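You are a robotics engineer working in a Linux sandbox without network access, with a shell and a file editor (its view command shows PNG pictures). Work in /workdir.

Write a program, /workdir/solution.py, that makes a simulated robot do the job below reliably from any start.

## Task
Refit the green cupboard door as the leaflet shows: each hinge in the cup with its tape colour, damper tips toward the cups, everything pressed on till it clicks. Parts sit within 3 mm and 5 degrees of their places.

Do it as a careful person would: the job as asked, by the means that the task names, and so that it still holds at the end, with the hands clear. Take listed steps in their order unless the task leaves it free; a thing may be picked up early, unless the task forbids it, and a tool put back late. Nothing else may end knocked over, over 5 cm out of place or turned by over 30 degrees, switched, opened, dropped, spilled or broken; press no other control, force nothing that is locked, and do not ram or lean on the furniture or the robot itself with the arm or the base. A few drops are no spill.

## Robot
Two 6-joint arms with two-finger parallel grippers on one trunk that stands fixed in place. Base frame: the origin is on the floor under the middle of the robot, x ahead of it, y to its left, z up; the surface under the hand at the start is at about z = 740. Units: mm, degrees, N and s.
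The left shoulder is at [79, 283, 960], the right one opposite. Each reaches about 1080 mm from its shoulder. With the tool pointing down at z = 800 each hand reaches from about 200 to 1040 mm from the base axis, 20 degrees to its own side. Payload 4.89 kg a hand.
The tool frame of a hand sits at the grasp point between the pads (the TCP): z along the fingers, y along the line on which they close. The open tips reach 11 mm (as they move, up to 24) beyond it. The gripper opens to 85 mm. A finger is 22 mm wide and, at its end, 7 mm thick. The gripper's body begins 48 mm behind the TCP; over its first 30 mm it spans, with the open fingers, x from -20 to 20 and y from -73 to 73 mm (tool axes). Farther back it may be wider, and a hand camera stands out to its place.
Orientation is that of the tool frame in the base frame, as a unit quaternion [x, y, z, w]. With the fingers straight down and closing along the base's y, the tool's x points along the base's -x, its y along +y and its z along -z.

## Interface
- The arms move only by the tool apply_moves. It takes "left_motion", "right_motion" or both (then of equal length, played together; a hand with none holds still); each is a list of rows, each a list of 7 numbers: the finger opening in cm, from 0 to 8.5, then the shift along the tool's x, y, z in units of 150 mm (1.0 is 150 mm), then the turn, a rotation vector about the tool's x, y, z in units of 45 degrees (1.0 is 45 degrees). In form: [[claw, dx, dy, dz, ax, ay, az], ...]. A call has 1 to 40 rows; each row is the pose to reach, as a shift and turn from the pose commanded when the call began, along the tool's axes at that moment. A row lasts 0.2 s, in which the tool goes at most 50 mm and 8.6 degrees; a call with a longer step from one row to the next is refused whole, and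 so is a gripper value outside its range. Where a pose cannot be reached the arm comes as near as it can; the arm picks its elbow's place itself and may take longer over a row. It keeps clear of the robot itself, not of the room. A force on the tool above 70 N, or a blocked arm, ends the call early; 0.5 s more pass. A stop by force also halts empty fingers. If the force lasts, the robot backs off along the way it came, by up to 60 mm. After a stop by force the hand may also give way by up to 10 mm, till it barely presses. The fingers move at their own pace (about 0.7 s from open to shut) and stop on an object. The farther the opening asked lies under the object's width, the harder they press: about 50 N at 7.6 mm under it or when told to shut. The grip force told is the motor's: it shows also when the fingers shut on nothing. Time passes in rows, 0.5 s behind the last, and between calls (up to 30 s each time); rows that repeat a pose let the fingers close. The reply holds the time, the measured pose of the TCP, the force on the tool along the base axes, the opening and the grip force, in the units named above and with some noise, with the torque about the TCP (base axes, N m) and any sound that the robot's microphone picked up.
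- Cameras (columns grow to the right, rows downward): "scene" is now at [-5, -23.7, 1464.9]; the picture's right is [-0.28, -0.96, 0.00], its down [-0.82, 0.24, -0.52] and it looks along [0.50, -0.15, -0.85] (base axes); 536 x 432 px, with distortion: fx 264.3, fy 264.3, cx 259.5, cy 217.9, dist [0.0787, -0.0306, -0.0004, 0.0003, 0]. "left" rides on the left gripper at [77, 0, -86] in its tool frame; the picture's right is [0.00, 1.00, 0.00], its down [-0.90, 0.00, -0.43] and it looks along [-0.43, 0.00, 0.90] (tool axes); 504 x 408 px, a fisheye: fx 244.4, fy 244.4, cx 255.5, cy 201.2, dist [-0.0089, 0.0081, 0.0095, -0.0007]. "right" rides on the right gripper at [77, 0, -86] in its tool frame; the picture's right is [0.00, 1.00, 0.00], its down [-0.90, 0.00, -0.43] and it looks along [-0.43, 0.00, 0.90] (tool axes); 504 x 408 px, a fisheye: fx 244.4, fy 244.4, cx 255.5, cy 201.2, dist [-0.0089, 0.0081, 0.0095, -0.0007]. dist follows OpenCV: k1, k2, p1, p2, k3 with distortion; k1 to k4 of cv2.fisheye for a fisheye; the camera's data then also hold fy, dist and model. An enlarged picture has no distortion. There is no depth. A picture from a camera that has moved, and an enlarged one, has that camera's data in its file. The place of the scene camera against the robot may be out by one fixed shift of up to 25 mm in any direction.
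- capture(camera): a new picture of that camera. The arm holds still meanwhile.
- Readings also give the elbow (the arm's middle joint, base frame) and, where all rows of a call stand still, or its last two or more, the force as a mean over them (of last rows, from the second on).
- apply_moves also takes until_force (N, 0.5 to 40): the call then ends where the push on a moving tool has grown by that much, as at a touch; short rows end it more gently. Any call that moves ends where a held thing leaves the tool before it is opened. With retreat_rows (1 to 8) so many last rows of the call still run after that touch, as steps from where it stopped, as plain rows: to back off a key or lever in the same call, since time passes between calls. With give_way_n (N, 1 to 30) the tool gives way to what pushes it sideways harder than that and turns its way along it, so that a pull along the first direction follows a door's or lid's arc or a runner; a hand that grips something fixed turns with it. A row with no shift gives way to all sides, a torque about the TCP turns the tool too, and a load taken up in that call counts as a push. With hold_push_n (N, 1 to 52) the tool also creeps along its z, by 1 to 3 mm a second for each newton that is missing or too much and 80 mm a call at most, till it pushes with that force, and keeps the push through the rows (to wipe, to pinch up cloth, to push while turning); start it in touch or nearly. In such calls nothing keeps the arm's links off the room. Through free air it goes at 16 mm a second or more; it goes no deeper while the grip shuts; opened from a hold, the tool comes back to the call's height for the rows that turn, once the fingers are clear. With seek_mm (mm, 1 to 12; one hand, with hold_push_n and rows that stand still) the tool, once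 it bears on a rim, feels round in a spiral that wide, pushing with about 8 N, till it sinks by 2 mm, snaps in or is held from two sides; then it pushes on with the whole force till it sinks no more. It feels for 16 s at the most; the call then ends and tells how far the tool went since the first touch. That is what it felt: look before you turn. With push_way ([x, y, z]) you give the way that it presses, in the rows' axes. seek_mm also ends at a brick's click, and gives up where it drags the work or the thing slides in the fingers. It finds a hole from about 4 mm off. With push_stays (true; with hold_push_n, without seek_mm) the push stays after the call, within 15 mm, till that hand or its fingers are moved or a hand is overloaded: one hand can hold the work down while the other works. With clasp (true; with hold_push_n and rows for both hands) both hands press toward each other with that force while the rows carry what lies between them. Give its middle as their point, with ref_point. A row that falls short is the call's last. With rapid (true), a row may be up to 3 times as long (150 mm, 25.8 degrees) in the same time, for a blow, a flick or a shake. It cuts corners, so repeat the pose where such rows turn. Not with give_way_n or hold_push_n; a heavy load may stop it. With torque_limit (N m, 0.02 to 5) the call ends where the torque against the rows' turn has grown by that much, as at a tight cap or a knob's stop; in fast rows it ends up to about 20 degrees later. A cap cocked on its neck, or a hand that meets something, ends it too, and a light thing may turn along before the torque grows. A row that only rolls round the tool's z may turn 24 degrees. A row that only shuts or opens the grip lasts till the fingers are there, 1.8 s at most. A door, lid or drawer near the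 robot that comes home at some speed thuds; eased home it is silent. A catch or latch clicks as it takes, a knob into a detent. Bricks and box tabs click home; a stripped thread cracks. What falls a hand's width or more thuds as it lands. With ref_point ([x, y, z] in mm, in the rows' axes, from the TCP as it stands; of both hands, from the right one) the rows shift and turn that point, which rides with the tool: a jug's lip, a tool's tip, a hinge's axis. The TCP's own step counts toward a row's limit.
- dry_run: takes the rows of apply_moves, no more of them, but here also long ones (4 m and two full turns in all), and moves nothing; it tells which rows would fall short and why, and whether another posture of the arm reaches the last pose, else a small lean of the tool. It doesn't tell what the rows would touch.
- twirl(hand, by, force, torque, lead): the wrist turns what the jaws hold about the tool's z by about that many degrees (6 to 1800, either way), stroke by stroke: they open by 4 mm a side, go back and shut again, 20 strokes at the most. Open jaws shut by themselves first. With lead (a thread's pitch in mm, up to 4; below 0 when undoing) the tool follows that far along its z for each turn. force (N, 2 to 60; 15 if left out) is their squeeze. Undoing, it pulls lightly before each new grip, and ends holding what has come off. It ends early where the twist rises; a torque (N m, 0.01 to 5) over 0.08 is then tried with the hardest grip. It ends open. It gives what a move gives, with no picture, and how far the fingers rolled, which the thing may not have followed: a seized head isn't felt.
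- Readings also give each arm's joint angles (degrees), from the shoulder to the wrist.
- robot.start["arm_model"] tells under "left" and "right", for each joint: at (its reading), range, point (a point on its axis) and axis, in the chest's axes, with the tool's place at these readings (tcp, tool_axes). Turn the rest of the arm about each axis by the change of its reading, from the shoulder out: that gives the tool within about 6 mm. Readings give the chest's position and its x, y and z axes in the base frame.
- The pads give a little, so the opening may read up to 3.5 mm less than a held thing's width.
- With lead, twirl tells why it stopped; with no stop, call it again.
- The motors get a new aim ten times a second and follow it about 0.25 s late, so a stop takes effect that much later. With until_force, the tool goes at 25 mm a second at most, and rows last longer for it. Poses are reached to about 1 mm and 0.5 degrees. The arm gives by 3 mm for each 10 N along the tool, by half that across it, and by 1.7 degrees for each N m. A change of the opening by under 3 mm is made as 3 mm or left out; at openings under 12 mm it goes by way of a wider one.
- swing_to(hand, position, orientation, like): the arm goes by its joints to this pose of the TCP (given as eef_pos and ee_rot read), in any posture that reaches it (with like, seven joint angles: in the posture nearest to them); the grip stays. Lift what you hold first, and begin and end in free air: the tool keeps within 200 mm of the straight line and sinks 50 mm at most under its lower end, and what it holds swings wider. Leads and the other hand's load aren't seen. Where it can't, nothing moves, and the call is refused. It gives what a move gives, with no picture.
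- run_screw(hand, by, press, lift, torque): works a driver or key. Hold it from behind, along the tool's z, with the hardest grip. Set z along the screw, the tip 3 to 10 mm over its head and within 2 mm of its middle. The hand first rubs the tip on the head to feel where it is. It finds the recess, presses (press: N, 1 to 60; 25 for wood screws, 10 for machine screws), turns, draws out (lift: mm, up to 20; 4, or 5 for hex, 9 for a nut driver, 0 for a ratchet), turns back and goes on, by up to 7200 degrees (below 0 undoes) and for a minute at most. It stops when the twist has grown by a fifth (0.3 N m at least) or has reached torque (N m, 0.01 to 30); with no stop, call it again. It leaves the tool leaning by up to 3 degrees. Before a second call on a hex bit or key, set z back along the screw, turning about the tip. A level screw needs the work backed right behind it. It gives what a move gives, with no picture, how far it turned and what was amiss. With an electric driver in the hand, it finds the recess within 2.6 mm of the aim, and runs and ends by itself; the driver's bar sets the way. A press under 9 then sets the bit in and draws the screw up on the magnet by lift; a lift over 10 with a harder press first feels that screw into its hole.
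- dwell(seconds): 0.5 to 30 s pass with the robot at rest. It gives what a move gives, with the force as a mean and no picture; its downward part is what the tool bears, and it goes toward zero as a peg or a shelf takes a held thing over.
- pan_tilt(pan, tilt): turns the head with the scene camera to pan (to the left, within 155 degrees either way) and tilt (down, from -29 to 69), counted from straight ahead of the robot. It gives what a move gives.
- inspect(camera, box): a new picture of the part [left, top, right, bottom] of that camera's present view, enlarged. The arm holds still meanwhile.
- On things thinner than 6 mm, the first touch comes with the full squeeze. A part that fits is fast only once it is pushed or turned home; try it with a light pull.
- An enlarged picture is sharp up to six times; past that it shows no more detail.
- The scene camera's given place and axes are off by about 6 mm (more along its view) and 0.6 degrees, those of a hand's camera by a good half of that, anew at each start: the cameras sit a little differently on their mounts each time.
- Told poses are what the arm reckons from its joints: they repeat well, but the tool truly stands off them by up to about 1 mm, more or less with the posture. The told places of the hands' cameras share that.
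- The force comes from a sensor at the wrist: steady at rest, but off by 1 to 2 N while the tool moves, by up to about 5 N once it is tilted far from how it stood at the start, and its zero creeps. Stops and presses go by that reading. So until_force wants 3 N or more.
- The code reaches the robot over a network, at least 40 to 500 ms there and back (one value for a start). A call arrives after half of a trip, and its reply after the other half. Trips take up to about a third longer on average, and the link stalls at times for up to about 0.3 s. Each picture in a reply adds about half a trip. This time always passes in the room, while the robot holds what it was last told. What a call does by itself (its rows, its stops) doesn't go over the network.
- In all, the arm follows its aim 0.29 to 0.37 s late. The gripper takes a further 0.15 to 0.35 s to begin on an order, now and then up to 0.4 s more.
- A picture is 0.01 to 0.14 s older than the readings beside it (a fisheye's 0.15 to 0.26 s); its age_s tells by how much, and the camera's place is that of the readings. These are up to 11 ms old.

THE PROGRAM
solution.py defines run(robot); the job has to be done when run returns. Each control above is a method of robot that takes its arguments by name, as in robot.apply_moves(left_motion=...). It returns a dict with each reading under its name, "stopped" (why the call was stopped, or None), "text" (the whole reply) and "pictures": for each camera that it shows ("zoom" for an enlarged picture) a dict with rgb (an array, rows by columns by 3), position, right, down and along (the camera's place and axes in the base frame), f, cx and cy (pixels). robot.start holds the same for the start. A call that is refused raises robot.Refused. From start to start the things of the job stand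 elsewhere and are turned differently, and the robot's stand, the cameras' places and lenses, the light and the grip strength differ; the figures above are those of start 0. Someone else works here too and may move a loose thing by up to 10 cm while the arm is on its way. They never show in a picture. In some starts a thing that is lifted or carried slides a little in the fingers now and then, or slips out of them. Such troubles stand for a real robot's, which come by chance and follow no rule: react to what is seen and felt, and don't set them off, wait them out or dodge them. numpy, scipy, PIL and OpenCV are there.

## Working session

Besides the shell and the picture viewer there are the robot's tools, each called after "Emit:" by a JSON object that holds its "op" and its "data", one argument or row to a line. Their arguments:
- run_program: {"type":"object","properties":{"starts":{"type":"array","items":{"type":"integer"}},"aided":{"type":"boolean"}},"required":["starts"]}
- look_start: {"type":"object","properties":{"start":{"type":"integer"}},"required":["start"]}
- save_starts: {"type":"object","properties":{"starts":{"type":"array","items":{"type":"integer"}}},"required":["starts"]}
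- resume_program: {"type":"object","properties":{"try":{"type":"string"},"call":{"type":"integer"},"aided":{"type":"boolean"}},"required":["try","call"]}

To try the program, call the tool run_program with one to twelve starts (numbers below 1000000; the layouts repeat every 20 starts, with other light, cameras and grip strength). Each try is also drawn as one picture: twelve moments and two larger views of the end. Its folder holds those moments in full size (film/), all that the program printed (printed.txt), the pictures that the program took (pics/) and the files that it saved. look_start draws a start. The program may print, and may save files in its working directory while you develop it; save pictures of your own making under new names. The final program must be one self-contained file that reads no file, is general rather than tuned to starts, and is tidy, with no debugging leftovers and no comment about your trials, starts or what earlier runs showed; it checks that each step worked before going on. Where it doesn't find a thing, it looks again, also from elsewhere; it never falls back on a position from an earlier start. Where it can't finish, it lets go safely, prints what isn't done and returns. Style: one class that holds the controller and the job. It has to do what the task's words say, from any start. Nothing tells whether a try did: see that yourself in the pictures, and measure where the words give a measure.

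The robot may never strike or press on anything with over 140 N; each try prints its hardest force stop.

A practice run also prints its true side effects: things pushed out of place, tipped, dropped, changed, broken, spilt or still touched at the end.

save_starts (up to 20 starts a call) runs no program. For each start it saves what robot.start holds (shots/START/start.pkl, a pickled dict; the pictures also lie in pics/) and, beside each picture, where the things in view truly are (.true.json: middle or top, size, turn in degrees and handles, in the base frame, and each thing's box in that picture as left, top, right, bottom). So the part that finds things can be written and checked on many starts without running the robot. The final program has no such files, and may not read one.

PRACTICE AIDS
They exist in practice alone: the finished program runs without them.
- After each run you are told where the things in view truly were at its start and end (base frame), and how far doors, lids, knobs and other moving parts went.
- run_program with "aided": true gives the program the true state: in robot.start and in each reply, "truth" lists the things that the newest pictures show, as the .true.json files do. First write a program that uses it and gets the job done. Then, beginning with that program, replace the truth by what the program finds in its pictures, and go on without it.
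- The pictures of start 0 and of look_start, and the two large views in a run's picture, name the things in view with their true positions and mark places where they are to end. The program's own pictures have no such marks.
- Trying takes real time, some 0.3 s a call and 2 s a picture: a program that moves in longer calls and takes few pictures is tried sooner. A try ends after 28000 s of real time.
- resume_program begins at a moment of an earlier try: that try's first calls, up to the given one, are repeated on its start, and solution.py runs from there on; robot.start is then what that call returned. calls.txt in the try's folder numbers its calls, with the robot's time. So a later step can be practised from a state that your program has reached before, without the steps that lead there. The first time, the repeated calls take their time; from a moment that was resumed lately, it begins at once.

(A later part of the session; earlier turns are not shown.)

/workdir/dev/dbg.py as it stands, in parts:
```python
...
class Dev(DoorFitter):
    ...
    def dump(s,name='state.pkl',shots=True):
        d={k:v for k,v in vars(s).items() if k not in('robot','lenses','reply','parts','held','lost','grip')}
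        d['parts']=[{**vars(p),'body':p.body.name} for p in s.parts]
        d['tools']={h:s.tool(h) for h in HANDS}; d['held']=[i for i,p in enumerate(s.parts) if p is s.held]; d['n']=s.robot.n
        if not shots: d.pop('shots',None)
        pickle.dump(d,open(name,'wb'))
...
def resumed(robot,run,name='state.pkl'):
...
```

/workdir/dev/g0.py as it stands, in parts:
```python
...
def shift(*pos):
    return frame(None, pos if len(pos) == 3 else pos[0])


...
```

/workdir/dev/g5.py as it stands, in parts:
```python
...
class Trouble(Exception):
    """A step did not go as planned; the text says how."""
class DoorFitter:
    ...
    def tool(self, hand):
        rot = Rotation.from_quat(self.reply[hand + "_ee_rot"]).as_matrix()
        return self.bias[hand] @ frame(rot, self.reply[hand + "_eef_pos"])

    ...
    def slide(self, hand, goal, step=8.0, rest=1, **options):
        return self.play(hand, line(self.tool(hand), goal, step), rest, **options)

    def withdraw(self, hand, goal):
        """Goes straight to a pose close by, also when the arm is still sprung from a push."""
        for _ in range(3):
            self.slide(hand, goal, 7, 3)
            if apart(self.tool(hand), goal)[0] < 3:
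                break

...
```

Emit:
{"op": "run_program", "data": {
  "starts": [43,44,50,51,53,54,55,56,58,60]
}}

```text
start 43: the program crashed; ended at 89 s after 53 calls; force stops 1, the hardest at 70 N; side effects: none; picture: runs/024_start43/film.png
truly, at the start (base frame, mm): blue taped hinge middle [568.0, -19.0, 761.0], turned -6.0 degrees; yellow taped hinge middle [522.0, -535.0, 766.0], turned -90.0 degrees; flange cover middle [351.0, 26.0, 755.0], turned 172.0 degrees; flange cover middle [306.0, -691.0, 745.0], turned 8.0 degrees; hinge damper middle [484.0, 7.0, 762.0], turned -79.0 degrees; hinge damper middle [219.0, -318.0, 752.0], turned -100.0 degrees; arm cover middle [293.0, -42.0, 757.0], turned -49.0 degrees; arm cover middle [208.0, -444.0, 747.0], turned -111.0 degrees; door buffer middle [254.0, 97.0, 747.0], turned 124.0 degrees; door buffer middle [223.0, -616.0, 747.0], turned -51.0 degrees; knurled piston nut middle [440.0, -980.0, 875.0], turned -90.0 degrees; brass gland middle [440.0, -980.0, 855.0], turned -90.0 degrees; blue packing ring middle [440.0, -980.0, 843.0], turned -90.0 degrees; leather packing ring middle [440.0, -980.0, 832.0], turned -90.0 degrees; blue packing ring middle [440.0, -980.0, 821.0], turned -90.0 degrees; new piston seal middle [440.0, -980.0, 809.0], turned -90.0 degrees
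truly, at the end (base frame, mm): blue taped hinge middle [568.0, -19.0, 761.0], turned -6.0 degrees; yellow taped hinge middle [522.0, -535.0, 766.0], turned -90.0 degrees; flange cover middle [351.0, 26.0, 755.0], turned 172.0 degrees; flange cover middle [306.0, -691.0, 745.0], turned 8.0 degrees; hinge damper middle [484.0, 7.0, 762.0], turned -79.0 degrees; hinge damper middle [219.0, -318.0, 752.0], turned -100.0 degrees; arm cover middle [293.0, -42.0, 757.0], turned -49.0 degrees; arm cover middle [208.0, -444.0, 747.0], turned -111.0 degrees; door buffer middle [254.0, 97.0, 747.0], turned 124.0 degrees; green cupboard door middle [375.0, -280.0, 761.0], turned -90.0 degrees; fittings board middle [442.0, -535.0, 752.0], turned -90.0 degrees; leaflet middle [727.0, -335.0, 873.0], turned -97.0 degrees; fittings board middle [419.0, -6.0, 752.0], turned -97.0 degrees
"solution.py", line 1989, in run
    try: e.run()
         ~~~~~^^
  File "solution.py", line 1909, in run
    self.fit(body, side)
    ~~~~~~~~^^^^^^^^^^^^
  File "solution.py", line 1875, in fit
    part = self.choose(body, side)
  File "solution.py", line 1954, in choose
    s.dump(f'state{s.robot.n}.pkl',False); s.note('STATE',s.robot.n)
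    ~~~~~~^^^^^^^^^^^^^^^^^^^^^^^^^^^^^^^
  File "solution.py", line 1967, in dump
    pickle.dump(d,open(name,'wb'))
    ~~~~~~~~~~~^^^^^^^^^^^^^^^^^^^
_pickle.PicklingError: Can't pickle <class '<run_path>.Trouble'>: import of module '<run_path>' failed

Traceback (most recent call last):
  File "solution.py", line 1991, in run
    e.dump(); print('real',round(time.time()-e.robot.t0),'cpu',round(time.process_time()))
    ~~~~~~^^
  File "solution.py", line 1967, in dump
    pickle.dump(d,open(name,'wb'))
    ~~~~~~~~~~~^^^^^^^^^^^^^^^^^^^
_pickle.PicklingError: Can't pickle <class '<run_path>.Trouble'>: import of module '<run_path>' failed

start 44: the program crashed; ended at 93 s after 56 calls; force stops 0; side effects: none; picture: runs/024_start44/film.png
truly, at the start (base frame, mm): blue taped hinge middle [542.0, 52.0, 761.0], turned 88.0 degrees; yellow taped hinge middle [449.0, -581.0, 758.0], turned 176.0 degrees; flange cover middle [281.0, 68.0, 745.0], turned 115.0 degrees; flange cover middle [309.0, -461.0, 754.0], turned -96.0 degrees; hinge damper middle [431.0, 68.0, 762.0], turned 164.0 degrees; hinge damper middle [265.0, -336.0, 752.0], turned -18.0 degrees; arm cover middle [499.0, 166.0, 751.0], turned 50.0 degrees; arm cover middle [259.0, -500.0, 755.0], turned 64.0 degrees; door buffer middle [270.0, -80.0, 747.0], turned 109.0 degrees; door buffer middle [292.0, -400.0, 747.0], turned -160.0 degrees; green cupboard door middle [425.0, -180.0, 761.0], turned -90.0 degrees; fittings board middle [455.0, 105.0, 752.0], turned -90.0 degrees; leaflet middle [789.0, -218.0, 873.0], turned -96.0 degrees; fittings board middle [414.0, -502.0, 752.0], turned -91.0 degrees
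truly, at the end (base frame, mm): blue taped hinge middle [542.0, 52.0, 761.0], turned 88.0 degrees; yellow taped hinge middle [449.0, -581.0, 758.0], turned 176.0 degrees; flange cover middle [281.0, 68.0, 745.0], turned 115.0 degrees; flange cover middle [309.0, -461.0, 754.0], turned -96.0 degrees; hinge damper middle [431.0, 68.0, 762.0], turned 164.0 degrees; hinge damper middle [265.0, -336.0, 752.0], turned -18.0 degrees; arm cover middle [499.0, 166.0, 751.0], turned 50.0 degrees; arm cover middle [259.0, -500.0, 755.0], turned 64.0 degrees; door buffer middle [270.0, -80.0, 747.0], turned 109.0 degrees; door buffer middle [292.0, -400.0, 747.0], turned -160.0 degrees; green cupboard door middle [425.0, -180.0, 761.0], turned -90.0 degrees; leaflet middle [789.0, -218.0, 873.0], turned -96.0 degrees; fittings board middle [414.0, -502.0, 752.0], turned -91.0 degrees; fittings board middle [455.0, 105.0, 752.0], turned -90.0 degrees
"solution.py", line 1989, in run
    try: e.run()
         ~~~~~^^
  File "solution.py", line 1909, in run
    self.fit(body, side)
    ~~~~~~~~^^^^^^^^^^^^
  File "solution.py", line 1875, in fit
    part = self.choose(body, side)
  File "solution.py", line 1954, in choose
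    s.dump(f'state{s.robot.n}.pkl',False); s.note('STATE',s.robot.n)
    ~~~~~~^^^^^^^^^^^^^^^^^^^^^^^^^^^^^^^
  File "solution.py", line 1967, in dump
    pickle.dump(d,open(name,'wb'))
    ~~~~~~~~~~~^^^^^^^^^^^^^^^^^^^
_pickle.PicklingError: Can't pickle <class '<run_path>.Trouble'>: import of module '<run_path>' failed

Traceback (most recent call last):
  File "solution.py", line 1991, in run
    e.dump(); print('real',round(time.time()-e.robot.t0),'cpu',round(time.process_time()))
    ~~~~~~^^
  File "solution.py", line 1967, in dump
    pickle.dump(d,open(name,'wb'))
    ~~~~~~~~~~~^^^^^^^^^^^^^^^^^^^
_pickle.PicklingError: Can't pickle <class '<run_path>.Trouble'>: import of module '<run_path>' failed

start 50: the program crashed; ended at 102 s after 56 calls; force stops 0; side effects: none; picture: runs/024_start50/film.png
truly, at the start (base frame, mm): blue taped hinge middle [607.0, 175.0, 766.0], turned 128.0 degrees; yellow taped hinge middle [753.0, -366.0, 751.0], turned -152.0 degrees; flange cover middle [653.0, 35.0, 745.0], turned 34.0 degrees; flange cover middle [516.0, -424.0, 755.0], turned 7.0 degrees; hinge damper middle [359.0, 236.0, 752.0], turned -158.0 degrees; hinge damper middle [439.0, -567.0, 752.0], turned 152.0 degrees; arm cover middle [420.0, 243.0, 747.0], turned 86.0 degrees; arm cover middle [655.0, -524.0, 747.0], turned -39.0 degrees; door buffer middle [323.0, 99.0, 747.0], turned 12.0 degrees; door buffer middle [453.0, -340.0, 747.0], turned 136.0 degrees; green cupboard door middle [475.0, -130.0, 761.0], turned -90.0 degrees; leaflet middle [825.0, -55.0, 873.0], turned -95.0 degrees; fittings board middle [505.0, -415.0, 752.0], turned -90.0 degrees; fittings board middle [505.0, 155.0, 752.0], turned -90.0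 degrees
truly, at the end (base frame, mm): blue taped hinge middle [607.0, 175.0, 766.0], turned 128.0 degrees; yellow taped hinge middle [753.0, -366.0, 751.0], turned -152.0 degrees; flange cover middle [653.0, 35.0, 745.0], turned 34.0 degrees; flange cover middle [516.0, -424.0, 755.0], turned 7.0 degrees; hinge damper middle [359.0, 236.0, 752.0], turned -158.0 degrees; hinge damper middle [439.0, -567.0, 752.0], turned 152.0 degrees; arm cover middle [420.0, 243.0, 747.0], turned 86.0 degrees; arm cover middle [655.0, -524.0, 747.0], turned -39.0 degrees; door buffer middle [323.0, 99.0, 747.0], turned 12.0 degrees; door buffer middle [453.0, -340.0, 747.0], turned 136.0 degrees; green cupboard door middle [475.0, -130.0, 761.0], turned -90.0 degrees; fittings board middle [505.0, -415.0, 752.0], turned -90.0 degrees; leaflet middle [825.0, -55.0, 873.0], turned -95.0 degrees; fittings board middle [505.0, 155.0, 752.0], turned -90.0 degrees
"solution.py", line 1989, in run
    try: e.run()
         ~~~~~^^
  File "solution.py", line 1909, in run
    self.fit(body, side)
    ~~~~~~~~^^^^^^^^^^^^
  File "solution.py", line 1875, in fit
    part = self.choose(body, side)
  File "solution.py", line 1954, in choose
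    s.dump(f'state{s.robot.n}.pkl',False); s.note('STATE',s.robot.n)
    ~~~~~~^^^^^^^^^^^^^^^^^^^^^^^^^^^^^^^
  File "solution.py", line 1967, in dump
    pickle.dump(d,open(name,'wb'))
    ~~~~~~~~~~~^^^^^^^^^^^^^^^^^^^
_pickle.PicklingError: Can't pickle <class '<run_path>.Trouble'>: import of module '<run_path>' failed

Traceback (most recent call last):
  File "solution.py", line 1991, in run
    e.dump(); print('real',round(time.time()-e.robot.t0),'cpu',round(time.process_time()))
    ~~~~~~^^
  File "solution.py", line 1967, in dump
    pickle.dump(d,open(name,'wb'))
    ~~~~~~~~~~~^^^^^^^^^^^^^^^^^^^
_pickle.PicklingError: Can't pickle <class '<run_path>.Trouble'>: import of module '<run_path>' failed

start 51: the program crashed; ended at 102 s after 56 calls; force stops 0; side effects: none; picture: runs/024_start51/film.png
truly, at the start (base frame, mm): blue taped hinge middle [576.0, 146.0, 753.0], turned 38.0 degrees; yellow taped hinge middle [531.0, -435.0, 761.0], turned 108.0 degrees; flange cover middle [262.0, -35.0, 745.0], turned -96.0 degrees; flange cover middle [407.0, -569.0, 745.0], turned -170.0 degrees; hinge damper middle [392.0, 61.0, 762.0], turned -134.0 degrees; hinge damper middle [287.0, -427.0, 752.0], turned -153.0 degrees; arm cover middle [387.0, 209.0, 747.0], turned 68.0 degrees; arm cover middle [499.0, -584.0, 747.0], turned 133.0 degrees; door buffer middle [314.0, 195.0, 747.0], turned 131.0 degrees; door buffer middle [285.0, -216.0, 747.0], turned 119.0 degrees; green cupboard door middle [425.0, -180.0, 761.0], turned -90.0 degrees; leaflet middle [772.0, -199.0, 873.0], turned -104.0 degrees
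truly, at the end (base frame, mm): blue taped hinge middle [576.0, 146.0, 753.0], turned 38.0 degrees; yellow taped hinge middle [531.0, -435.0, 761.0], turned 108.0 degrees; flange cover middle [262.0, -35.0, 745.0], turned -96.0 degrees; flange cover middle [407.0, -569.0, 745.0], turned -170.0 degrees; hinge damper middle [392.0, 61.0, 762.0], turned -134.0 degrees; hinge damper middle [287.0, -427.0, 752.0], turned -153.0 degrees; arm cover middle [387.0, 209.0, 747.0], turned 68.0 degrees; arm cover middle [499.0, -584.0, 747.0], turned 133.0 degrees; door buffer middle [314.0, 195.0, 747.0], turned 131.0 degrees; door buffer middle [285.0, -216.0, 747.0], turned 119.0 degrees; green cupboard door middle [425.0, -180.0, 761.0], turned -90.0 degrees; fittings board middle [455.0, -465.0, 752.0], turned -90.0 degrees; leaflet middle [772.0, -199.0, 873.0], turned -104.0 degrees; fittings board middle [436.0, 87.0, 752.0], turned -84.0 degrees
"solution.py", line 1989, in run
    try: e.run()
         ~~~~~^^
  File "solution.py", line 1909, in run
    self.fit(body, side)
    ~~~~~~~~^^^^^^^^^^^^
  File "solution.py", line 1875, in fit
    part = self.choose(body, side)
  File "solution.py", line 1954, in choose
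    s.dump(f'state{s.robot.n}.pkl',False); s.note('STATE',s.robot.n)
    ~~~~~~^^^^^^^^^^^^^^^^^^^^^^^^^^^^^^^
  File "solution.py", line 1967, in dump
    pickle.dump(d,open(name,'wb'))
    ~~~~~~~~~~~^^^^^^^^^^^^^^^^^^^
_pickle.PicklingError: Can't pickle <class '<run_path>.Trouble'>: import of module '<run_path>' failed

Traceback (most recent call last):
  File "solution.py", line 1991, in run
    e.dump(); print('real',round(time.time()-e.robot.t0),'cpu',round(time.process_time()))
    ~~~~~~^^
  File "solution.py", line 1967, in dump
    pickle.dump(d,open(name,'wb'))
    ~~~~~~~~~~~^^^^^^^^^^^^^^^^^^^
_pickle.PicklingError: Can't pickle <class '<run_path>.Trouble'>: import of module '<run_path>' failed

start 53: the program crashed; ended at 89 s after 56 calls; force stops 0; side effects: none; picture: runs/024_start53/film.png
truly, at the start (base frame, mm): blue taped hinge middle [585.0, 155.0, 766.0], turned -90.0 degrees; yellow taped hinge middle [634.0, -499.0, 751.0], turned 126.0 degrees; flange cover middle [676.0, 45.0, 745.0], turned 151.0 degrees; flange cover middle [479.0, -461.0, 755.0], turned 165.0 degrees; hinge damper middle [523.0, 228.0, 752.0], turned 30.0 degrees; hinge damper middle [338.0, -410.0, 756.0], turned -150.0 degrees; arm cover middle [620.0, 242.0, 747.0], turned 153.0 degrees; arm cover middle [413.0, -532.0, 747.0], turned 92.0 degrees; door buffer middle [378.0, 262.0, 747.0], turned 7.0 degrees; door buffer middle [533.0, -335.0, 747.0], turned 167.0 degrees; green cupboard door middle [475.0, -130.0, 761.0], turned -90.0 degrees; leaflet middle [848.0, -140.0, 873.0], turned -85.0 degrees; fittings board middle [505.0, 155.0, 752.0], turned -90.0 degrees
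truly, at the end (base frame, mm): blue taped hinge middle [585.0, 155.0, 766.0], turned -90.0 degrees; yellow taped hinge middle [634.0, -499.0, 751.0], turned 126.0 degrees; flange cover middle [676.0, 45.0, 745.0], turned 151.0 degrees; flange cover middle [479.0, -461.0, 755.0], turned 165.0 degrees; hinge damper middle [523.0, 228.0, 752.0], turned 30.0 degrees; hinge damper middle [338.0, -410.0, 756.0], turned -150.0 degrees; arm cover middle [620.0, 242.0, 747.0], turned 153.0 degrees; arm cover middle [413.0, -532.0, 747.0], turned 92.0 degrees; door buffer middle [378.0, 262.0, 747.0], turned 7.0 degrees; green cupboard door middle [475.0, -130.0, 761.0], turned -90.0 degrees; fittings board middle [505.0, -415.0, 752.0], turned -90.0 degrees; leaflet middle [848.0, -140.0, 873.0], turned -85.0 degrees; fittings board middle [505.0, 155.0, 752.0], turned -90.0 degrees
"solution.py", line 1989, in run
    try: e.run()
         ~~~~~^^
  File "solution.py", line 1909, in run
    self.fit(body, side)
    ~~~~~~~~^^^^^^^^^^^^
  File "solution.py", line 1875, in fit
    part = self.choose(body, side)
  File "solution.py", line 1954, in choose
    s.dump(f'state{s.robot.n}.pkl',False); s.note('STATE',s.robot.n)
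    ~~~~~~^^^^^^^^^^^^^^^^^^^^^^^^^^^^^^^
  File "solution.py", line 1967, in dump
    pickle.dump(d,open(name,'wb'))
    ~~~~~~~~~~~^^^^^^^^^^^^^^^^^^^
_pickle.PicklingError: Can't pickle <class '<run_path>.Trouble'>: import of module '<run_path>' failed

Traceback (most recent call last):
  File "solution.py", line 1991, in run
    e.dump(); print('real',round(time.time()-e.robot.t0),'cpu',round(time.process_time()))
    ~~~~~~^^
  File "solution.py", line 1967, in dump
    pickle.dump(d,open(name,'wb'))
    ~~~~~~~~~~~^^^^^^^^^^^^^^^^^^^
_pickle.PicklingError: Can't pickle <class '<run_path>.Trouble'>: import of module '<run_path>' failed

start 54: the program crashed; ended at 100 s after 56 calls; force stops 0; side effects: none; picture: runs/024_start54/film.png
truly, at the start (base frame, mm): blue taped hinge middle [534.0, 138.0, 766.0], turned -13.0 degrees; yellow taped hinge middle [438.0, -543.0, 751.0], turned 14.0 degrees; flange cover middle [358.0, 183.0, 754.0], turned 110.0 degrees; flange cover middle [572.0, -266.0, 745.0], turned -117.0 degrees; hinge damper middle [243.0, 228.0, 752.0], turned -26.0 degrees; hinge damper middle [378.0, -341.0, 752.0], turned -91.0 degrees; arm cover middle [227.0, -89.0, 747.0], turned 96.0 degrees; arm cover middle [213.0, -285.0, 747.0], turned -18.0 degrees; door buffer middle [216.0, 180.0, 747.0], turned -171.0 degrees; door buffer middle [225.0, -180.0, 747.0], turned -112.0 degrees; leaflet middle [769.0, -52.0, 873.0], turned -89.0 degrees; green cupboard door middle [375.0, -130.0, 761.0], turned -90.0 degrees; fittings board middle [412.0, 134.0, 752.0], turned -89.0 degrees
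truly, at the end (base frame, mm): blue taped hinge middle [534.0, 138.0, 766.0], turned -13.0 degrees; yellow taped hinge middle [438.0, -543.0, 751.0], turned 14.0 degrees; flange cover middle [358.0, 183.0, 754.0], turned 110.0 degrees; flange cover middle [572.0, -266.0, 745.0], turned -117.0 degrees; hinge damper middle [243.0, 228.0, 752.0], turned -26.0 degrees; hinge damper middle [378.0, -341.0, 752.0], turned -91.0 degrees; arm cover middle [227.0, -89.0, 747.0], turned 96.0 degrees; arm cover middle [213.0, -285.0, 747.0], turned -18.0 degrees; door buffer middle [216.0, 180.0, 747.0], turned -171.0 degrees; door buffer middle [225.0, -180.0, 747.0], turned -112.0 degrees; green cupboard door middle [375.0, -130.0, 761.0], turned -90.0 degrees; fittings board middle [405.0, -415.0, 752.0], turned -90.0 degrees; fittings board middle [412.0, 134.0, 752.0], turned -89.0 degrees; leaflet middle [769.0, -52.0, 873.0], turned -89.0 degrees
"solution.py", line 1989, in run
    try: e.run()
         ~~~~~^^
  File "solution.py", line 1909, in run
    self.fit(body, side)
    ~~~~~~~~^^^^^^^^^^^^
  File "solution.py", line 1875, in fit
    part = self.choose(body, side)
  File "solution.py", line 1954, in choose
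    s.dump(f'state{s.robot.n}.pkl',False); s.note('STATE',s.robot.n)
    ~~~~~~^^^^^^^^^^^^^^^^^^^^^^^^^^^^^^^
  File "solution.py", line 1967, in dump
    pickle.dump(d,open(name,'wb'))
    ~~~~~~~~~~~^^^^^^^^^^^^^^^^^^^
_pickle.PicklingError: Can't pickle <class '<run_path>.Trouble'>: import of module '<run_path>' failed

Traceback (most recent call last):
  File "solution.py", line 1991, in run
    e.dump(); print('real',round(time.time()-e.robot.t0),'cpu',round(time.process_time()))
    ~~~~~~^^
  File "solution.py", line 1967, in dump
    pickle.dump(d,open(name,'wb'))
    ~~~~~~~~~~~^^^^^^^^^^^^^^^^^^^
_pickle.PicklingError: Can't pickle <class '<run_path>.Trouble'>: import of module '<run_path>' failed

start 55: the program crashed; ended at 87 s after 56 calls; force stops 0; side effects: none; picture: runs/024_start55/film.png
truly, at the start (base frame, mm): blue taped hinge middle [556.0, 49.0, 751.0], turned 26.0 degrees; yellow taped hinge middle [504.0, -450.0, 756.0], turned 155.0 degrees; flange cover middle [407.0, 279.0, 751.0], turned -126.0 degrees; flange cover middle [229.0, -270.0, 745.0], turned -74.0 degrees; hinge damper middle [593.0, 247.0, 752.0], turned 41.0 degrees; hinge damper middle [336.0, -466.0, 752.0], turned -153.0 degrees; arm cover middle [396.0, 140.0, 751.0], turned 104.0 degrees; arm cover middle [313.0, -295.0, 751.0], turned 124.0 degrees; door buffer middle [238.0, 9.0, 747.0], turned 106.0 degrees; door buffer middle [215.0, -135.0, 747.0], turned -90.0 degrees; leaflet middle [771.0, -109.0, 873.0], turned -92.0 degrees; green cupboard door middle [375.0, -80.0, 761.0], turned -90.0 degrees; fittings board middle [435.0, -351.0, 752.0], turned -89.0 degrees; fittings board middle [405.0, 205.0, 752.0], turned -90.0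 degrees
truly, at the end (base frame, mm): blue taped hinge middle [556.0, 49.0, 751.0], turned 26.0 degrees; yellow taped hinge middle [504.0, -450.0, 756.0], turned 155.0 degrees; flange cover middle [407.0, 279.0, 751.0], turned -126.0 degrees; flange cover middle [229.0, -270.0, 745.0], turned -74.0 degrees; hinge damper middle [593.0, 247.0, 752.0], turned 41.0 degrees; hinge damper middle [336.0, -466.0, 752.0], turned -153.0 degrees; arm cover middle [396.0, 140.0, 751.0], turned 104.0 degrees; arm cover middle [313.0, -295.0, 751.0], turned 124.0 degrees; door buffer middle [238.0, 9.0, 747.0], turned 106.0 degrees; door buffer middle [215.0, -135.0, 747.0], turned -90.0 degrees; green cupboard door middle [375.0, -80.0, 761.0], turned -90.0 degrees; fittings board middle [435.0, -351.0, 752.0], turned -89.0 degrees; leaflet middle [771.0, -109.0, 873.0], turned -92.0 degrees; fittings board middle [405.0, 205.0, 752.0], turned -90.0 degrees
"solution.py", line 1989, in run
    try: e.run()
         ~~~~~^^
  File "solution.py", line 1909, in run
    self.fit(body, side)
    ~~~~~~~~^^^^^^^^^^^^
  File "solution.py", line 1875, in fit
    part = self.choose(body, side)
  File "solution.py", line 1954, in choose
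    s.dump(f'state{s.robot.n}.pkl',False); s.note('STATE',s.robot.n)
    ~~~~~~^^^^^^^^^^^^^^^^^^^^^^^^^^^^^^^
  File "solution.py", line 1967, in dump
    pickle.dump(d,open(name,'wb'))
    ~~~~~~~~~~~^^^^^^^^^^^^^^^^^^^
_pickle.PicklingError: Can't pickle <class '<run_path>.Trouble'>: import of module '<run_path>' failed

Traceback (most recent call last):
  File "solution.py", line 1991, in run
    e.dump(); print('real',round(time.time()-e.robot.t0),'cpu',round(time.process_time()))
    ~~~~~~^^
  File "solution.py", line 1967, in dump
    pickle.dump(d,open(name,'wb'))
    ~~~~~~~~~~~^^^^^^^^^^^^^^^^^^^
_pickle.PicklingError: Can't pickle <class '<run_path>.Trouble'>: import of module '<run_path>' failed

start 56: the program crashed; ended at 98 s after 56 calls; force stops 0; side effects: none; picture: runs/024_start56/film.png
truly, at the start (base frame, mm): blue taped hinge middle [687.0, 191.0, 763.0], turned 76.0 degrees; yellow taped hinge middle [602.0, -456.0, 755.0], turned -3.0 degrees; flange cover middle [681.0, 81.0, 745.0], turned 89.0 degrees; flange cover middle [377.0, -118.0, 745.0], turned 111.0 degrees; hinge damper middle [568.0, 289.0, 759.0], turned -31.0 degrees; hinge damper middle [530.0, -314.0, 752.0], turned -87.0 degrees; arm cover middle [545.0, 203.0, 757.0], turned -110.0 degrees; arm cover middle [602.0, -352.0, 751.0], turned 47.0 degrees; door buffer middle [410.0, 243.0, 747.0], turned -129.0 degrees; door buffer middle [405.0, -287.0, 747.0], turned 138.0 degrees; green cupboard door middle [525.0, -80.0, 761.0], turned -90.0 degrees; fittings board middle [598.0, 217.0, 752.0], turned -92.0 degrees; leaflet middle [884.0, -104.0, 873.0], turned -102.0 degrees
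truly, at the end (base frame, mm): blue taped hinge middle [687.0, 191.0, 763.0], turned 76.0 degrees; yellow taped hinge middle [602.0, -456.0, 755.0], turned -3.0 degrees; flange cover middle [681.0, 81.0, 745.0], turned 89.0 degrees; flange cover middle [377.0, -118.0, 745.0], turned 111.0 degrees; hinge damper middle [568.0, 289.0, 759.0], turned -31.0 degrees; hinge damper middle [530.0, -314.0, 752.0], turned -87.0 degrees; arm cover middle [545.0, 203.0, 757.0], turned -110.0 degrees; arm cover middle [602.0, -352.0, 751.0], turned 47.0 degrees; door buffer middle [410.0, 243.0, 747.0], turned -129.0 degrees; door buffer middle [405.0, -287.0, 747.0], turned 138.0 degrees; green cupboard door middle [525.0, -80.0, 761.0], turned -90.0 degrees; leaflet middle [884.0, -104.0, 873.0], turned -102.0 degrees; fittings board middle [545.0, -413.0, 752.0], turned -91.0 degrees; fittings board middle [598.0, 217.0, 752.0], turned -92.0 degrees
"solution.py", line 1989, in run
    try: e.run()
         ~~~~~^^
  File "solution.py", line 1909, in run
    self.fit(body, side)
    ~~~~~~~~^^^^^^^^^^^^
  File "solution.py", line 1875, in fit
    part = self.choose(body, side)
  File "solution.py", line 1954, in choose
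    s.dump(f'state{s.robot.n}.pkl',False); s.note('STATE',s.robot.n)
    ~~~~~~^^^^^^^^^^^^^^^^^^^^^^^^^^^^^^^
  File "solution.py", line 1967, in dump
    pickle.dump(d,open(name,'wb'))
    ~~~~~~~~~~~^^^^^^^^^^^^^^^^^^^
_pickle.PicklingError: Can't pickle <class '<run_path>.Trouble'>: import of module '<run_path>' failed

Traceback (most recent call last):
  File "solution.py", line 1991, in run
    e.dump(); print('real',round(time.time()-e.robot.t0),'cpu',round(time.process_time()))
    ~~~~~~^^
  File "solution.py", line 1967, in dump
    pickle.dump(d,open(name,'wb'))
    ~~~~~~~~~~~^^^^^^^^^^^^^^^^^^^
_pickle.PicklingError: Can't pickle <class '<run_path>.Trouble'>: import of module '<run_path>' failed

start 58: the program crashed; ended at 97 s after 56 calls; force stops 0; side effects: none; picture: runs/024_start58/film.png
truly, at the start (base frame, mm): blue taped hinge middle [672.0, 260.0, 758.0], turned 37.0 degrees; yellow taped hinge middle [698.0, -440.0, 751.0], turned 111.0 degrees; flange cover middle [560.0, 290.0, 745.0], turned 34.0 degrees; flange cover middle [546.0, -473.0, 745.0], turned 2.0 degrees; hinge damper middle [460.0, 281.0, 752.0], turned 54.0 degrees; hinge damper middle [362.0, -199.0, 752.0], turned 42.0 degrees; arm cover middle [563.0, 140.0, 751.0], turned 27.0 degrees; arm cover middle [449.0, -291.0, 747.0], turned 167.0 degrees; door buffer middle [385.0, -143.0, 747.0], turned 87.0 degrees; door buffer middle [473.0, -469.0, 747.0], turned 94.0 degrees; green cupboard door middle [525.0, -80.0, 761.0], turned -90.0 degrees; fittings board middle [555.0, -365.0, 752.0], turned -90.0 degrees; fittings board middle [555.0, 205.0, 752.0], turned -90.0 degrees; leaflet middle [899.0, -62.0, 873.0], turned -98.0 degrees
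truly, at the end (base frame, mm): blue taped hinge middle [672.0, 260.0, 758.0], turned 37.0 degrees; yellow taped hinge middle [698.0, -440.0, 751.0], turned 111.0 degrees; flange cover middle [560.0, 290.0, 745.0], turned 34.0 degrees; flange cover middle [546.0, -473.0, 745.0], turned 2.0 degrees; hinge damper middle [460.0, 281.0, 752.0], turned 54.0 degrees; hinge damper middle [362.0, -199.0, 752.0], turned 42.0 degrees; arm cover middle [563.0, 140.0, 751.0], turned 27.0 degrees; arm cover middle [449.0, -291.0, 747.0], turned 167.0 degrees; door buffer middle [385.0, -143.0, 747.0], turned 87.0 degrees; green cupboard door middle [525.0, -80.0, 761.0], turned -90.0 degrees; fittings board middle [555.0, -365.0, 752.0], turned -90.0 degrees; leaflet middle [899.0, -62.0, 873.0], turned -98.0 degrees; fittings board middle [555.0, 205.0, 752.0], turned -90.0 degrees
"solution.py", line 1989, in run
    try: e.run()
         ~~~~~^^
  File "solution.py", line 1909, in run
    self.fit(body, side)
    ~~~~~~~~^^^^^^^^^^^^
  File "solution.py", line 1875, in fit
    part = self.choose(body, side)
  File "solution.py", line 1954, in choose
    s.dump(f'state{s.robot.n}.pkl',False); s.note('STATE',s.robot.n)
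    ~~~~~~^^^^^^^^^^^^^^^^^^^^^^^^^^^^^^^
  File "solution.py", line 1967, in dump
    pickle.dump(d,open(name,'wb'))
    ~~~~~~~~~~~^^^^^^^^^^^^^^^^^^^
_pickle.PicklingError: Can't pickle <class '<run_path>.Trouble'>: import of module '<run_path>' failed

Traceback (most recent call last):
  File "solution.py", line 1991, in run
    e.dump(); print('real',round(time.time()-e.robot.t0),'cpu',round(time.process_time()))
    ~~~~~~^^
  File "solution.py", line 1967, in dump
    pickle.dump(d,open(name,'wb'))
    ~~~~~~~~~~~^^^^^^^^^^^^^^^^^^^
_pickle.PicklingError: Can't pickle <class '<run_path>.Trouble'>: import of module '<run_path>' failed

start 60: the program crashed; ended at 96 s after 56 calls; force stops 0; side effects: none; picture: runs/024_start60/film.png
truly, at the start (base frame, mm): blue taped hinge middle [561.0, 136.0, 766.0], turned -86.0 degrees; yellow taped hinge middle [291.0, -402.0, 754.0], turned -3.0 degrees; flange cover middle [472.0, 246.0, 745.0], turned 135.0 degrees; flange cover middle [540.0, -490.0, 751.0], turned -143.0 degrees; hinge damper middle [312.0, 212.0, 756.0], turned -137.0 degrees; hinge damper middle [320.0, -555.0, 752.0], turned -171.0 degrees; arm cover middle [405.0, 159.0, 757.0], turned 137.0 degrees; arm cover middle [380.0, -359.0, 751.0], turned 115.0 degrees; door buffer middle [273.0, -169.0, 747.0], turned 25.0 degrees; door buffer middle [618.0, -220.0, 747.0], turned -24.0 degrees; green cupboard door middle [425.0, -130.0, 761.0], turned -90.0 degrees; leaflet middle [778.0, -215.0, 873.0], turned -90.0 degrees; fittings board middle [444.0, 149.0, 752.0], turned -88.0 degrees; fittings board middle [455.0, -415.0, 752.0], turned -90.0 degrees
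truly, at the end (base frame, mm): blue taped hinge middle [561.0, 136.0, 766.0], turned -86.0 degrees; yellow taped hinge middle [291.0, -402.0, 754.0], turned -3.0 degrees; flange cover middle [472.0, 246.0, 745.0], turned 135.0 degrees; flange cover middle [540.0, -490.0, 751.0], turned -143.0 degrees; hinge damper middle [312.0, 212.0, 756.0], turned -137.0 degrees; hinge damper middle [320.0, -555.0, 752.0], turned -171.0 degrees; arm cover middle [405.0, 159.0, 757.0], turned 137.0 degrees; arm cover middle [380.0, -359.0, 751.0], turned 115.0 degrees; door buffer middle [273.0, -169.0, 747.0], turned 25.0 degrees; door buffer middle [618.0, -220.0, 747.0], turned -24.0 degrees; green cupboard door middle [425.0, -130.0, 761.0], turned -90.0 degrees; fittings board middle [455.0, -415.0, 752.0], turned -90.0 degrees; leaflet middle [778.0, -215.0, 873.0], turned -90.0 degrees; fittings board middle [444.0, 149.0, 752.0], turned -88.0 degrees
"solution.py", line 1989, in run
    try: e.run()
         ~~~~~^^
  File "solution.py", line 1909, in run
    self.fit(body, side)
    ~~~~~~~~^^^^^^^^^^^^
  File "solution.py", line 1875, in fit
    part = self.choose(body, side)
  File "solution.py", line 1954, in choose
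    s.dump(f'state{s.robot.n}.pkl',False); s.note('STATE',s.robot.n)
    ~~~~~~^^^^^^^^^^^^^^^^^^^^^^^^^^^^^^^
  File "solution.py", line 1967, in dump
    pickle.dump(d,open(name,'wb'))
    ~~~~~~~~~~~^^^^^^^^^^^^^^^^^^^
_pickle.PicklingError: Can't pickle <class '<run_path>.Trouble'>: import of module '<run_path>' failed

Traceback (most recent call last):
  File "solution.py", line 1991, in run
    e.dump(); print('real',round(time.time()-e.robot.t0),'cpu',round(time.process_time()))
    ~~~~~~^^
  File "solution.py", line 1967, in dump
    pickle.dump(d,open(name,'wb'))
    ~~~~~~~~~~~^^^^^^^^^^^^^^^^^^^
_pickle.PicklingError: Can't pickle <class '<run_path>.Trouble'>: import of module '<run_path>' failed
```

```bash
cd /workdir && sed -i "s/if k not in('robot',/if k not in('mishaps','robot',/" dev/dbg.py && grep -c mishaps dev/dbg.py && cut -c1-260 runs/024_start43/log.txt | grep -v zoom | head -40
```

```text
1
#2 t8 apply l rows18 w85  [ 334.5  289.9 1469.3] F [0.1 0.  0.4] gap 85.2 0.1  
#4 t14 apply r rows25 w85  [ 335.3 -290.  1470.3] F [-0.5  0.3  0.2] gap 85.2 0.0  
#6 t16 apply l rows5 w85  [ 335.8  290.1 1470.6] F [0.  0.2 0.7] gap 85.2 0.0  
#7 t17 pan_t r rowsNone wNone {'pan': -15, 'tilt': 58} [ 335.3 -290.1 1470.3] F [-0.5  0.4  0.2] gap 85.2 0.0  
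#10 t23 apply l rows25 w85  [ 335.3 -302.4 1040.5] F [0.3 0.3 0.5] gap 85.2 0.1  
#13 t26 apply l rows12 w85  [ 299.2 -139.4  840.5] F [ 0.6 -0.5  0.7] gap 85.2 0.2  
#16 t31 apply l rows18 w85  [ 461.5 -171.9  841.7] F [-0.3  0.6  0.5] gap 85.2 0.0  
#19 t36 apply l rows18 w85  [ 474.1 -175.9  858.3] F [-0.7  0.2  0. ] gap 85.2 0.1  
#22 t38 apply l rows8 w85  [ 476.9 -175.6  808.3] F [ 0.6 -0.2  0.4] gap 85.2 0.2  
#25 t43 apply l rows17 w85  [ 460.8 -178.4  841.1] F [ 0.   0.4 -0.1] gap 85.2 0.0  
#28 t45 apply l rows6 w0  [ 433.7 -239.9  822.8] F [0.6 0.5 0.7] gap 0.0 42.9  
#29 t47 apply l rows5 w0  [ 433.9 -240.   815.3] F [ 0.3 -0.3  0.8] gap 0.0 42.1  
#30 t51 apply l rows23 w0 {'until_force': 4} [ 434.  -241.   794.7] F [0.1 0.4 0.8] gap 0.0 42.3 stopped in row 17 (left hand): TOUCH 
#31 t53 apply l rows9 w0  [ 433.6 -240.8  834.6] F [0.2 0.1 0.3] gap 0.0 42.0  
  > calibrated left 6 [-0.76 -0.62  5.02 -0.23  0.22  0.14] [ 376.07 -279.65  770.46] 0.03 [1.05 1.02 0.93] [83s]
#33 t60 apply l rows28 w85  [ 334.4  291.5 1468.6] F [0.7 0.  0.5] gap 85.2 0.1  
#35 t64 apply r rows17 w85  [ 334.3 -280.8 1038.8] F [0.  0.  1.2] gap 85.2 0.0  
#38 t69 apply r rows18 w85  [ 464.7 -379.9  837.6] F [-0.7  0.3  0.4] gap 85.2 0.1  
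#41 t73 apply r rows18 w85  [ 477.7 -385.   854.8] F [-0.2  0.8  0.5] gap 85.2 0.0  
#44 t76 apply r rows7 w85  [ 480.2 -385.8  804.9] F [-0.3  0.2  0.4] gap 85.2 0.1  
#47 t80 apply r rows17 w85  [ 462.6 -387.7  838.2] F [0.1 0.3 0. ] gap 85.2 0.1  
#50 t83 apply r rows7 w0  [ 436.7 -320.1  808.2] F [0.1 0.  0.8] gap 0.0 46.3  
#51 t84 apply r rows5 w0  [ 435.7 -319.9  801.5] F [-0.2  0.4  1.2] gap 0.0 46.6  
#52 t86 apply r rows10 w0 {'until_force': 4} [ 436.2 -319.2  795.1] F [-1.   0.2 -0.2] gap 0.0 0.1 stopped in row 7 (right hand): the force on the tool passed its limit at 70 N (the readings are from after the stop); the commanded pose is now the measured one 
#53 t89 apply r rows9 w0  [ 436.  -319.3  835.2] F [-0.1  0.5  0.2] gap 0.0 0.0  stops so far: 1, the hardest at 70 N
  > calibrated right 5 [ 1.26 -1.88 -2.38  0.14 -0.39 -0.21] [ 374.38 -280.19  770.86] 0.19 [1.03 1.02 0.95] [134s]
```

View /workdir/runs/024_start43/film.png

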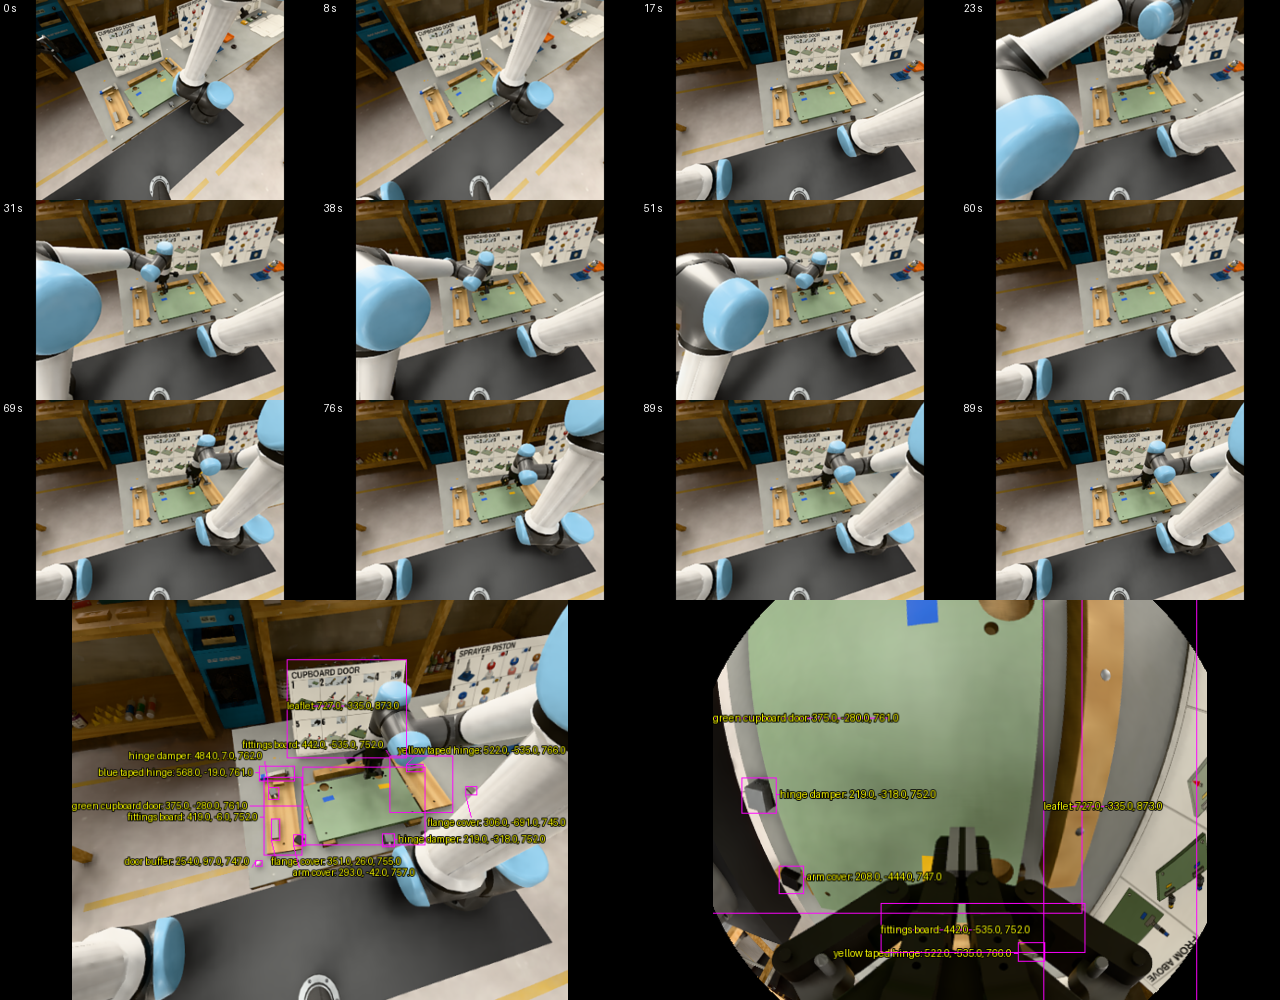

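```bash
cd /workdir && grep -h 'passed its limit' runs/*/log.txt runs/*/printed.txt 2>/dev/null | cut -c1-200 | head; ls runs/024_start43; sed -n '50,56p' runs/024_start43/calls.txt | cut -c1-300; grep -l 'passed its limit' -r runs --include=*.txt | head; grep -h "until_force': 4} " runs/02[34]*/log.txt | grep ' w0 ' | awk '{for(i=1;i<=NF;i++) if($i=="row") print $(i+1)}' | sort -n | uniq -c | tr '\n' ' '
```

```text
#482 t950 apply r rows7 w0 {'hold_push_n': 25} [500.9 -74.3 805.9] F [ 1.  -0.5  0.4] gap 0.0 40.2 stopped in row 6 (right hand): the force on the tool passed its limit at 70 N (the readings are from 
#52 t86 apply r rows10 w0 {'until_force': 4} [ 436.2 -319.2  795.1] F [-1.   0.2 -0.2] gap 0.0 0.1 stopped in row 7 (right hand): the force on the tool passed its limit at 70 N (the readings are from 
calls.txt
film
film.png
log.txt
pics
printed.txt
solution.py
state.pkl
state53.pkl
50 82.8 s apply_moves
51 84.5 s apply_moves
52 86.4 s apply_moves
53 89.0 s apply_moves
runs/024_start43/log.txt
runs/016_start24/log.txt
      3 3       1 6      20 7      42 8      43 9      12 10       2 11       1 12       2 13       4 14       1 15       1 16       2 17       2 18       2 19       1 21 
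```

```bash
cd /workdir && cat > dev/e6.py <<'EOF'
def run(robot):
    e=resumed(robot,'024_start43','state53.pkl')
    try:
        h='right'; e.opening[h]=0; e.active=h
        top=e.tool(h).copy()
        for step in (0.8,1.5,2.5,3.5,5):
            out=[]
            for k in range(7):
                e.withdraw(h,shift(0,0,0.37*k+2*step)@top)
                s=e.slide(h,shift(0,0,-11)@top,step,2,until_force=4)
                m=re.search(r'limit at (\d+)',s or '')
                out.append(int(m.group(1)) if m else (s or 'none')[:0] or round(e.reply[h+'_eef_pos'][2],1))
                if m and int(m.group(1))>90: print(step,out); raise Trouble('enough')
            print(step,out)
    except Exception: print(traceback.format_exc()[-100:])
    e.withdraw(h,shift(0,0,30)@top)
EOF
dev/b e6
```

```text
built
```

Emit:
{"op": "resume_program", "data": {
  "try": "024_start43",
  "call": 51,
  "aided": true
}}

```text
start 43: the program crashed; ended at 85 s after 0 calls; force stops 0; side effects: none; picture: runs/025_start43/film.png
truly, at the start (base frame, mm): blue taped hinge middle [568.0, -19.0, 761.0], turned -6.0 degrees; yellow taped hinge middle [522.0, -535.0, 766.0], turned -90.0 degrees; flange cover middle [351.0, 26.0, 755.0], turned 172.0 degrees; flange cover middle [306.0, -691.0, 745.0], turned 8.0 degrees; hinge damper middle [484.0, 7.0, 762.0], turned -79.0 degrees; hinge damper middle [219.0, -318.0, 752.0], turned -100.0 degrees; arm cover middle [293.0, -42.0, 757.0], turned -49.0 degrees; arm cover middle [208.0, -444.0, 747.0], turned -111.0 degrees; door buffer middle [254.0, 97.0, 747.0], turned 124.0 degrees; door buffer middle [223.0, -616.0, 747.0], turned -51.0 degrees; knurled piston nut middle [440.0, -980.0, 875.0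], turned -90.0 degrees; brass gland middle [440.0, -980.0, 855.0], turned -90.0 degrees; blue packing ring middle [440.0, -980.0, 843.0], turned -90.0 degrees; leather packing ring middle [440.0, -980.0, 832.0], turned -90.0 degrees; blue packing ring middle [440.0, -980.0, 821.0], turned -90.0 degrees; new piston seal middle [440.0, -980.0, 809.0], turned -90.0 degrees
truly, at the end (base frame, mm): blue taped hinge middle [568.0, -19.0, 761.0], turned -6.0 degrees; yellow taped hinge middle [522.0, -535.0, 766.0], turned -90.0 degrees; flange cover middle [351.0, 26.0, 755.0], turned 172.0 degrees; hinge damper middle [484.0, 7.0, 762.0], turned -79.0 degrees; hinge damper middle [219.0, -318.0, 752.0], turned -100.0 degrees; arm cover middle [293.0, -42.0, 757.0], turned -49.0 degrees; arm cover middle [208.0, -444.0, 747.0], turned -111.0 degrees; door buffer middle [254.0, 97.0, 747.0], turned 124.0 degrees; green cupboard door middle [375.0, -280.0, 761.0], turned -90.0 degrees; fittings board middle [442.0, -535.0, 752.0], turned -90.0 degrees; leaflet middle [727.0, -335.0, 873.0], turned -97.0 degrees; fittings board middle [419.0, -6.0, 752.0], turned -97.0 degrees
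Traceback (most recent call last):
  File "solution.py", line 1988, in run
    e=resumed(robot,'024_start43','state53.pkl')
  File "solution.py", line 1983, in resumed
    e=Dev(Spy(r)); e.restore(f'/workdir/runs/{run}/{name}')
                   ~~~~~~~~~^^^^^^^^^^^^^^^^^^^^^^^^^^^^^^^
  File "solution.py", line 1969, in restore
    d=pickle.load(open(path,'rb')); body={b.name:b for b in KINDS}
EOFError: Ran out of input
```

```bash
cd /workdir && sed -i "s/resumed(robot,'024_start43','state53.pkl')/resumed(robot,'023_start41')/" dev/e6.py && sed -i "s/h='right'; e.opening/e.bias={h:np.eye(4) for h in HANDS}; h='right'; e.opening/" dev/e6.py && dev/b e6
```

```text
built
```

Emit:
{"op": "resume_program", "data": {
  "try": "024_start43",
  "call": 51,
  "aided": true
}}

```text
start 43: the program ran to its end; ended at 239 s after 71 calls; force stops 5, the hardest at 70 N; side effects: none; picture: runs/026_start43/film.png
truly, at the start (base frame, mm): blue taped hinge middle [568.0, -19.0, 761.0], turned -6.0 degrees; yellow taped hinge middle [522.0, -535.0, 766.0], turned -90.0 degrees; flange cover middle [351.0, 26.0, 755.0], turned 172.0 degrees; flange cover middle [306.0, -691.0, 745.0], turned 8.0 degrees; hinge damper middle [484.0, 7.0, 762.0], turned -79.0 degrees; hinge damper middle [219.0, -318.0, 752.0], turned -100.0 degrees; arm cover middle [293.0, -42.0, 757.0], turned -49.0 degrees; arm cover middle [208.0, -444.0, 747.0], turned -111.0 degrees; door buffer middle [254.0, 97.0, 747.0], turned 124.0 degrees; door buffer middle [223.0, -616.0, 747.0], turned -51.0 degrees; knurled piston nut middle [440.0, -980.0, 875.0], turned -90.0 degrees; brass gland middle [440.0, -980.0, 855.0], turned -90.0 degrees; blue packing ring middle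 [440.0, -980.0, 843.0], turned -90.0 degrees; leather packing ring middle [440.0, -980.0, 832.0], turned -90.0 degrees; blue packing ring middle [440.0, -980.0, 821.0], turned -90.0 degrees; new piston seal middle [440.0, -980.0, 809.0], turned -90.0 degrees
truly, at the end (base frame, mm): blue taped hinge middle [568.0, -19.0, 761.0], turned -6.0 degrees; yellow taped hinge middle [522.0, -535.0, 766.0], turned -90.0 degrees; flange cover middle [351.0, 26.0, 755.0], turned 172.0 degrees; flange cover middle [306.0, -691.0, 745.0], turned 8.0 degrees; hinge damper middle [484.0, 7.0, 762.0], turned -79.0 degrees; hinge damper middle [219.0, -318.0, 752.0], turned -100.0 degrees; arm cover middle [293.0, -42.0, 757.0], turned -49.0 degrees; arm cover middle [208.0, -444.0, 747.0], turned -111.0 degrees; door buffer middle [254.0, 97.0, 747.0], turned 124.0 degrees; green cupboard door middle [375.0, -280.0, 761.0], turned -90.0 degrees; fittings board middle [442.0, -535.0, 752.0], turned -90.0 degrees; leaflet middle [727.0, -335.0, 873.0], turned -97.0 degrees; fittings board middle [419.0, -6.0, 752.0], turned -97.0 degrees
0.8 [794.6, 794.9, 794.8, 794.9, 794.8, 794.9, 794.7]
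1.5 [794.9, 70, 794.9, 794.9, 794.8, 795.0, 70]
2.5 [794.9, 794.8, 794.7, 794.9, 794.9, 794.8, 70]
3.5 [795.0, 794.8, 795.0, 70, 794.8, 794.8, 795.0]
5 [794.7, 794.9, 794.9, 794.9, 70, 794.7, 794.9]
```

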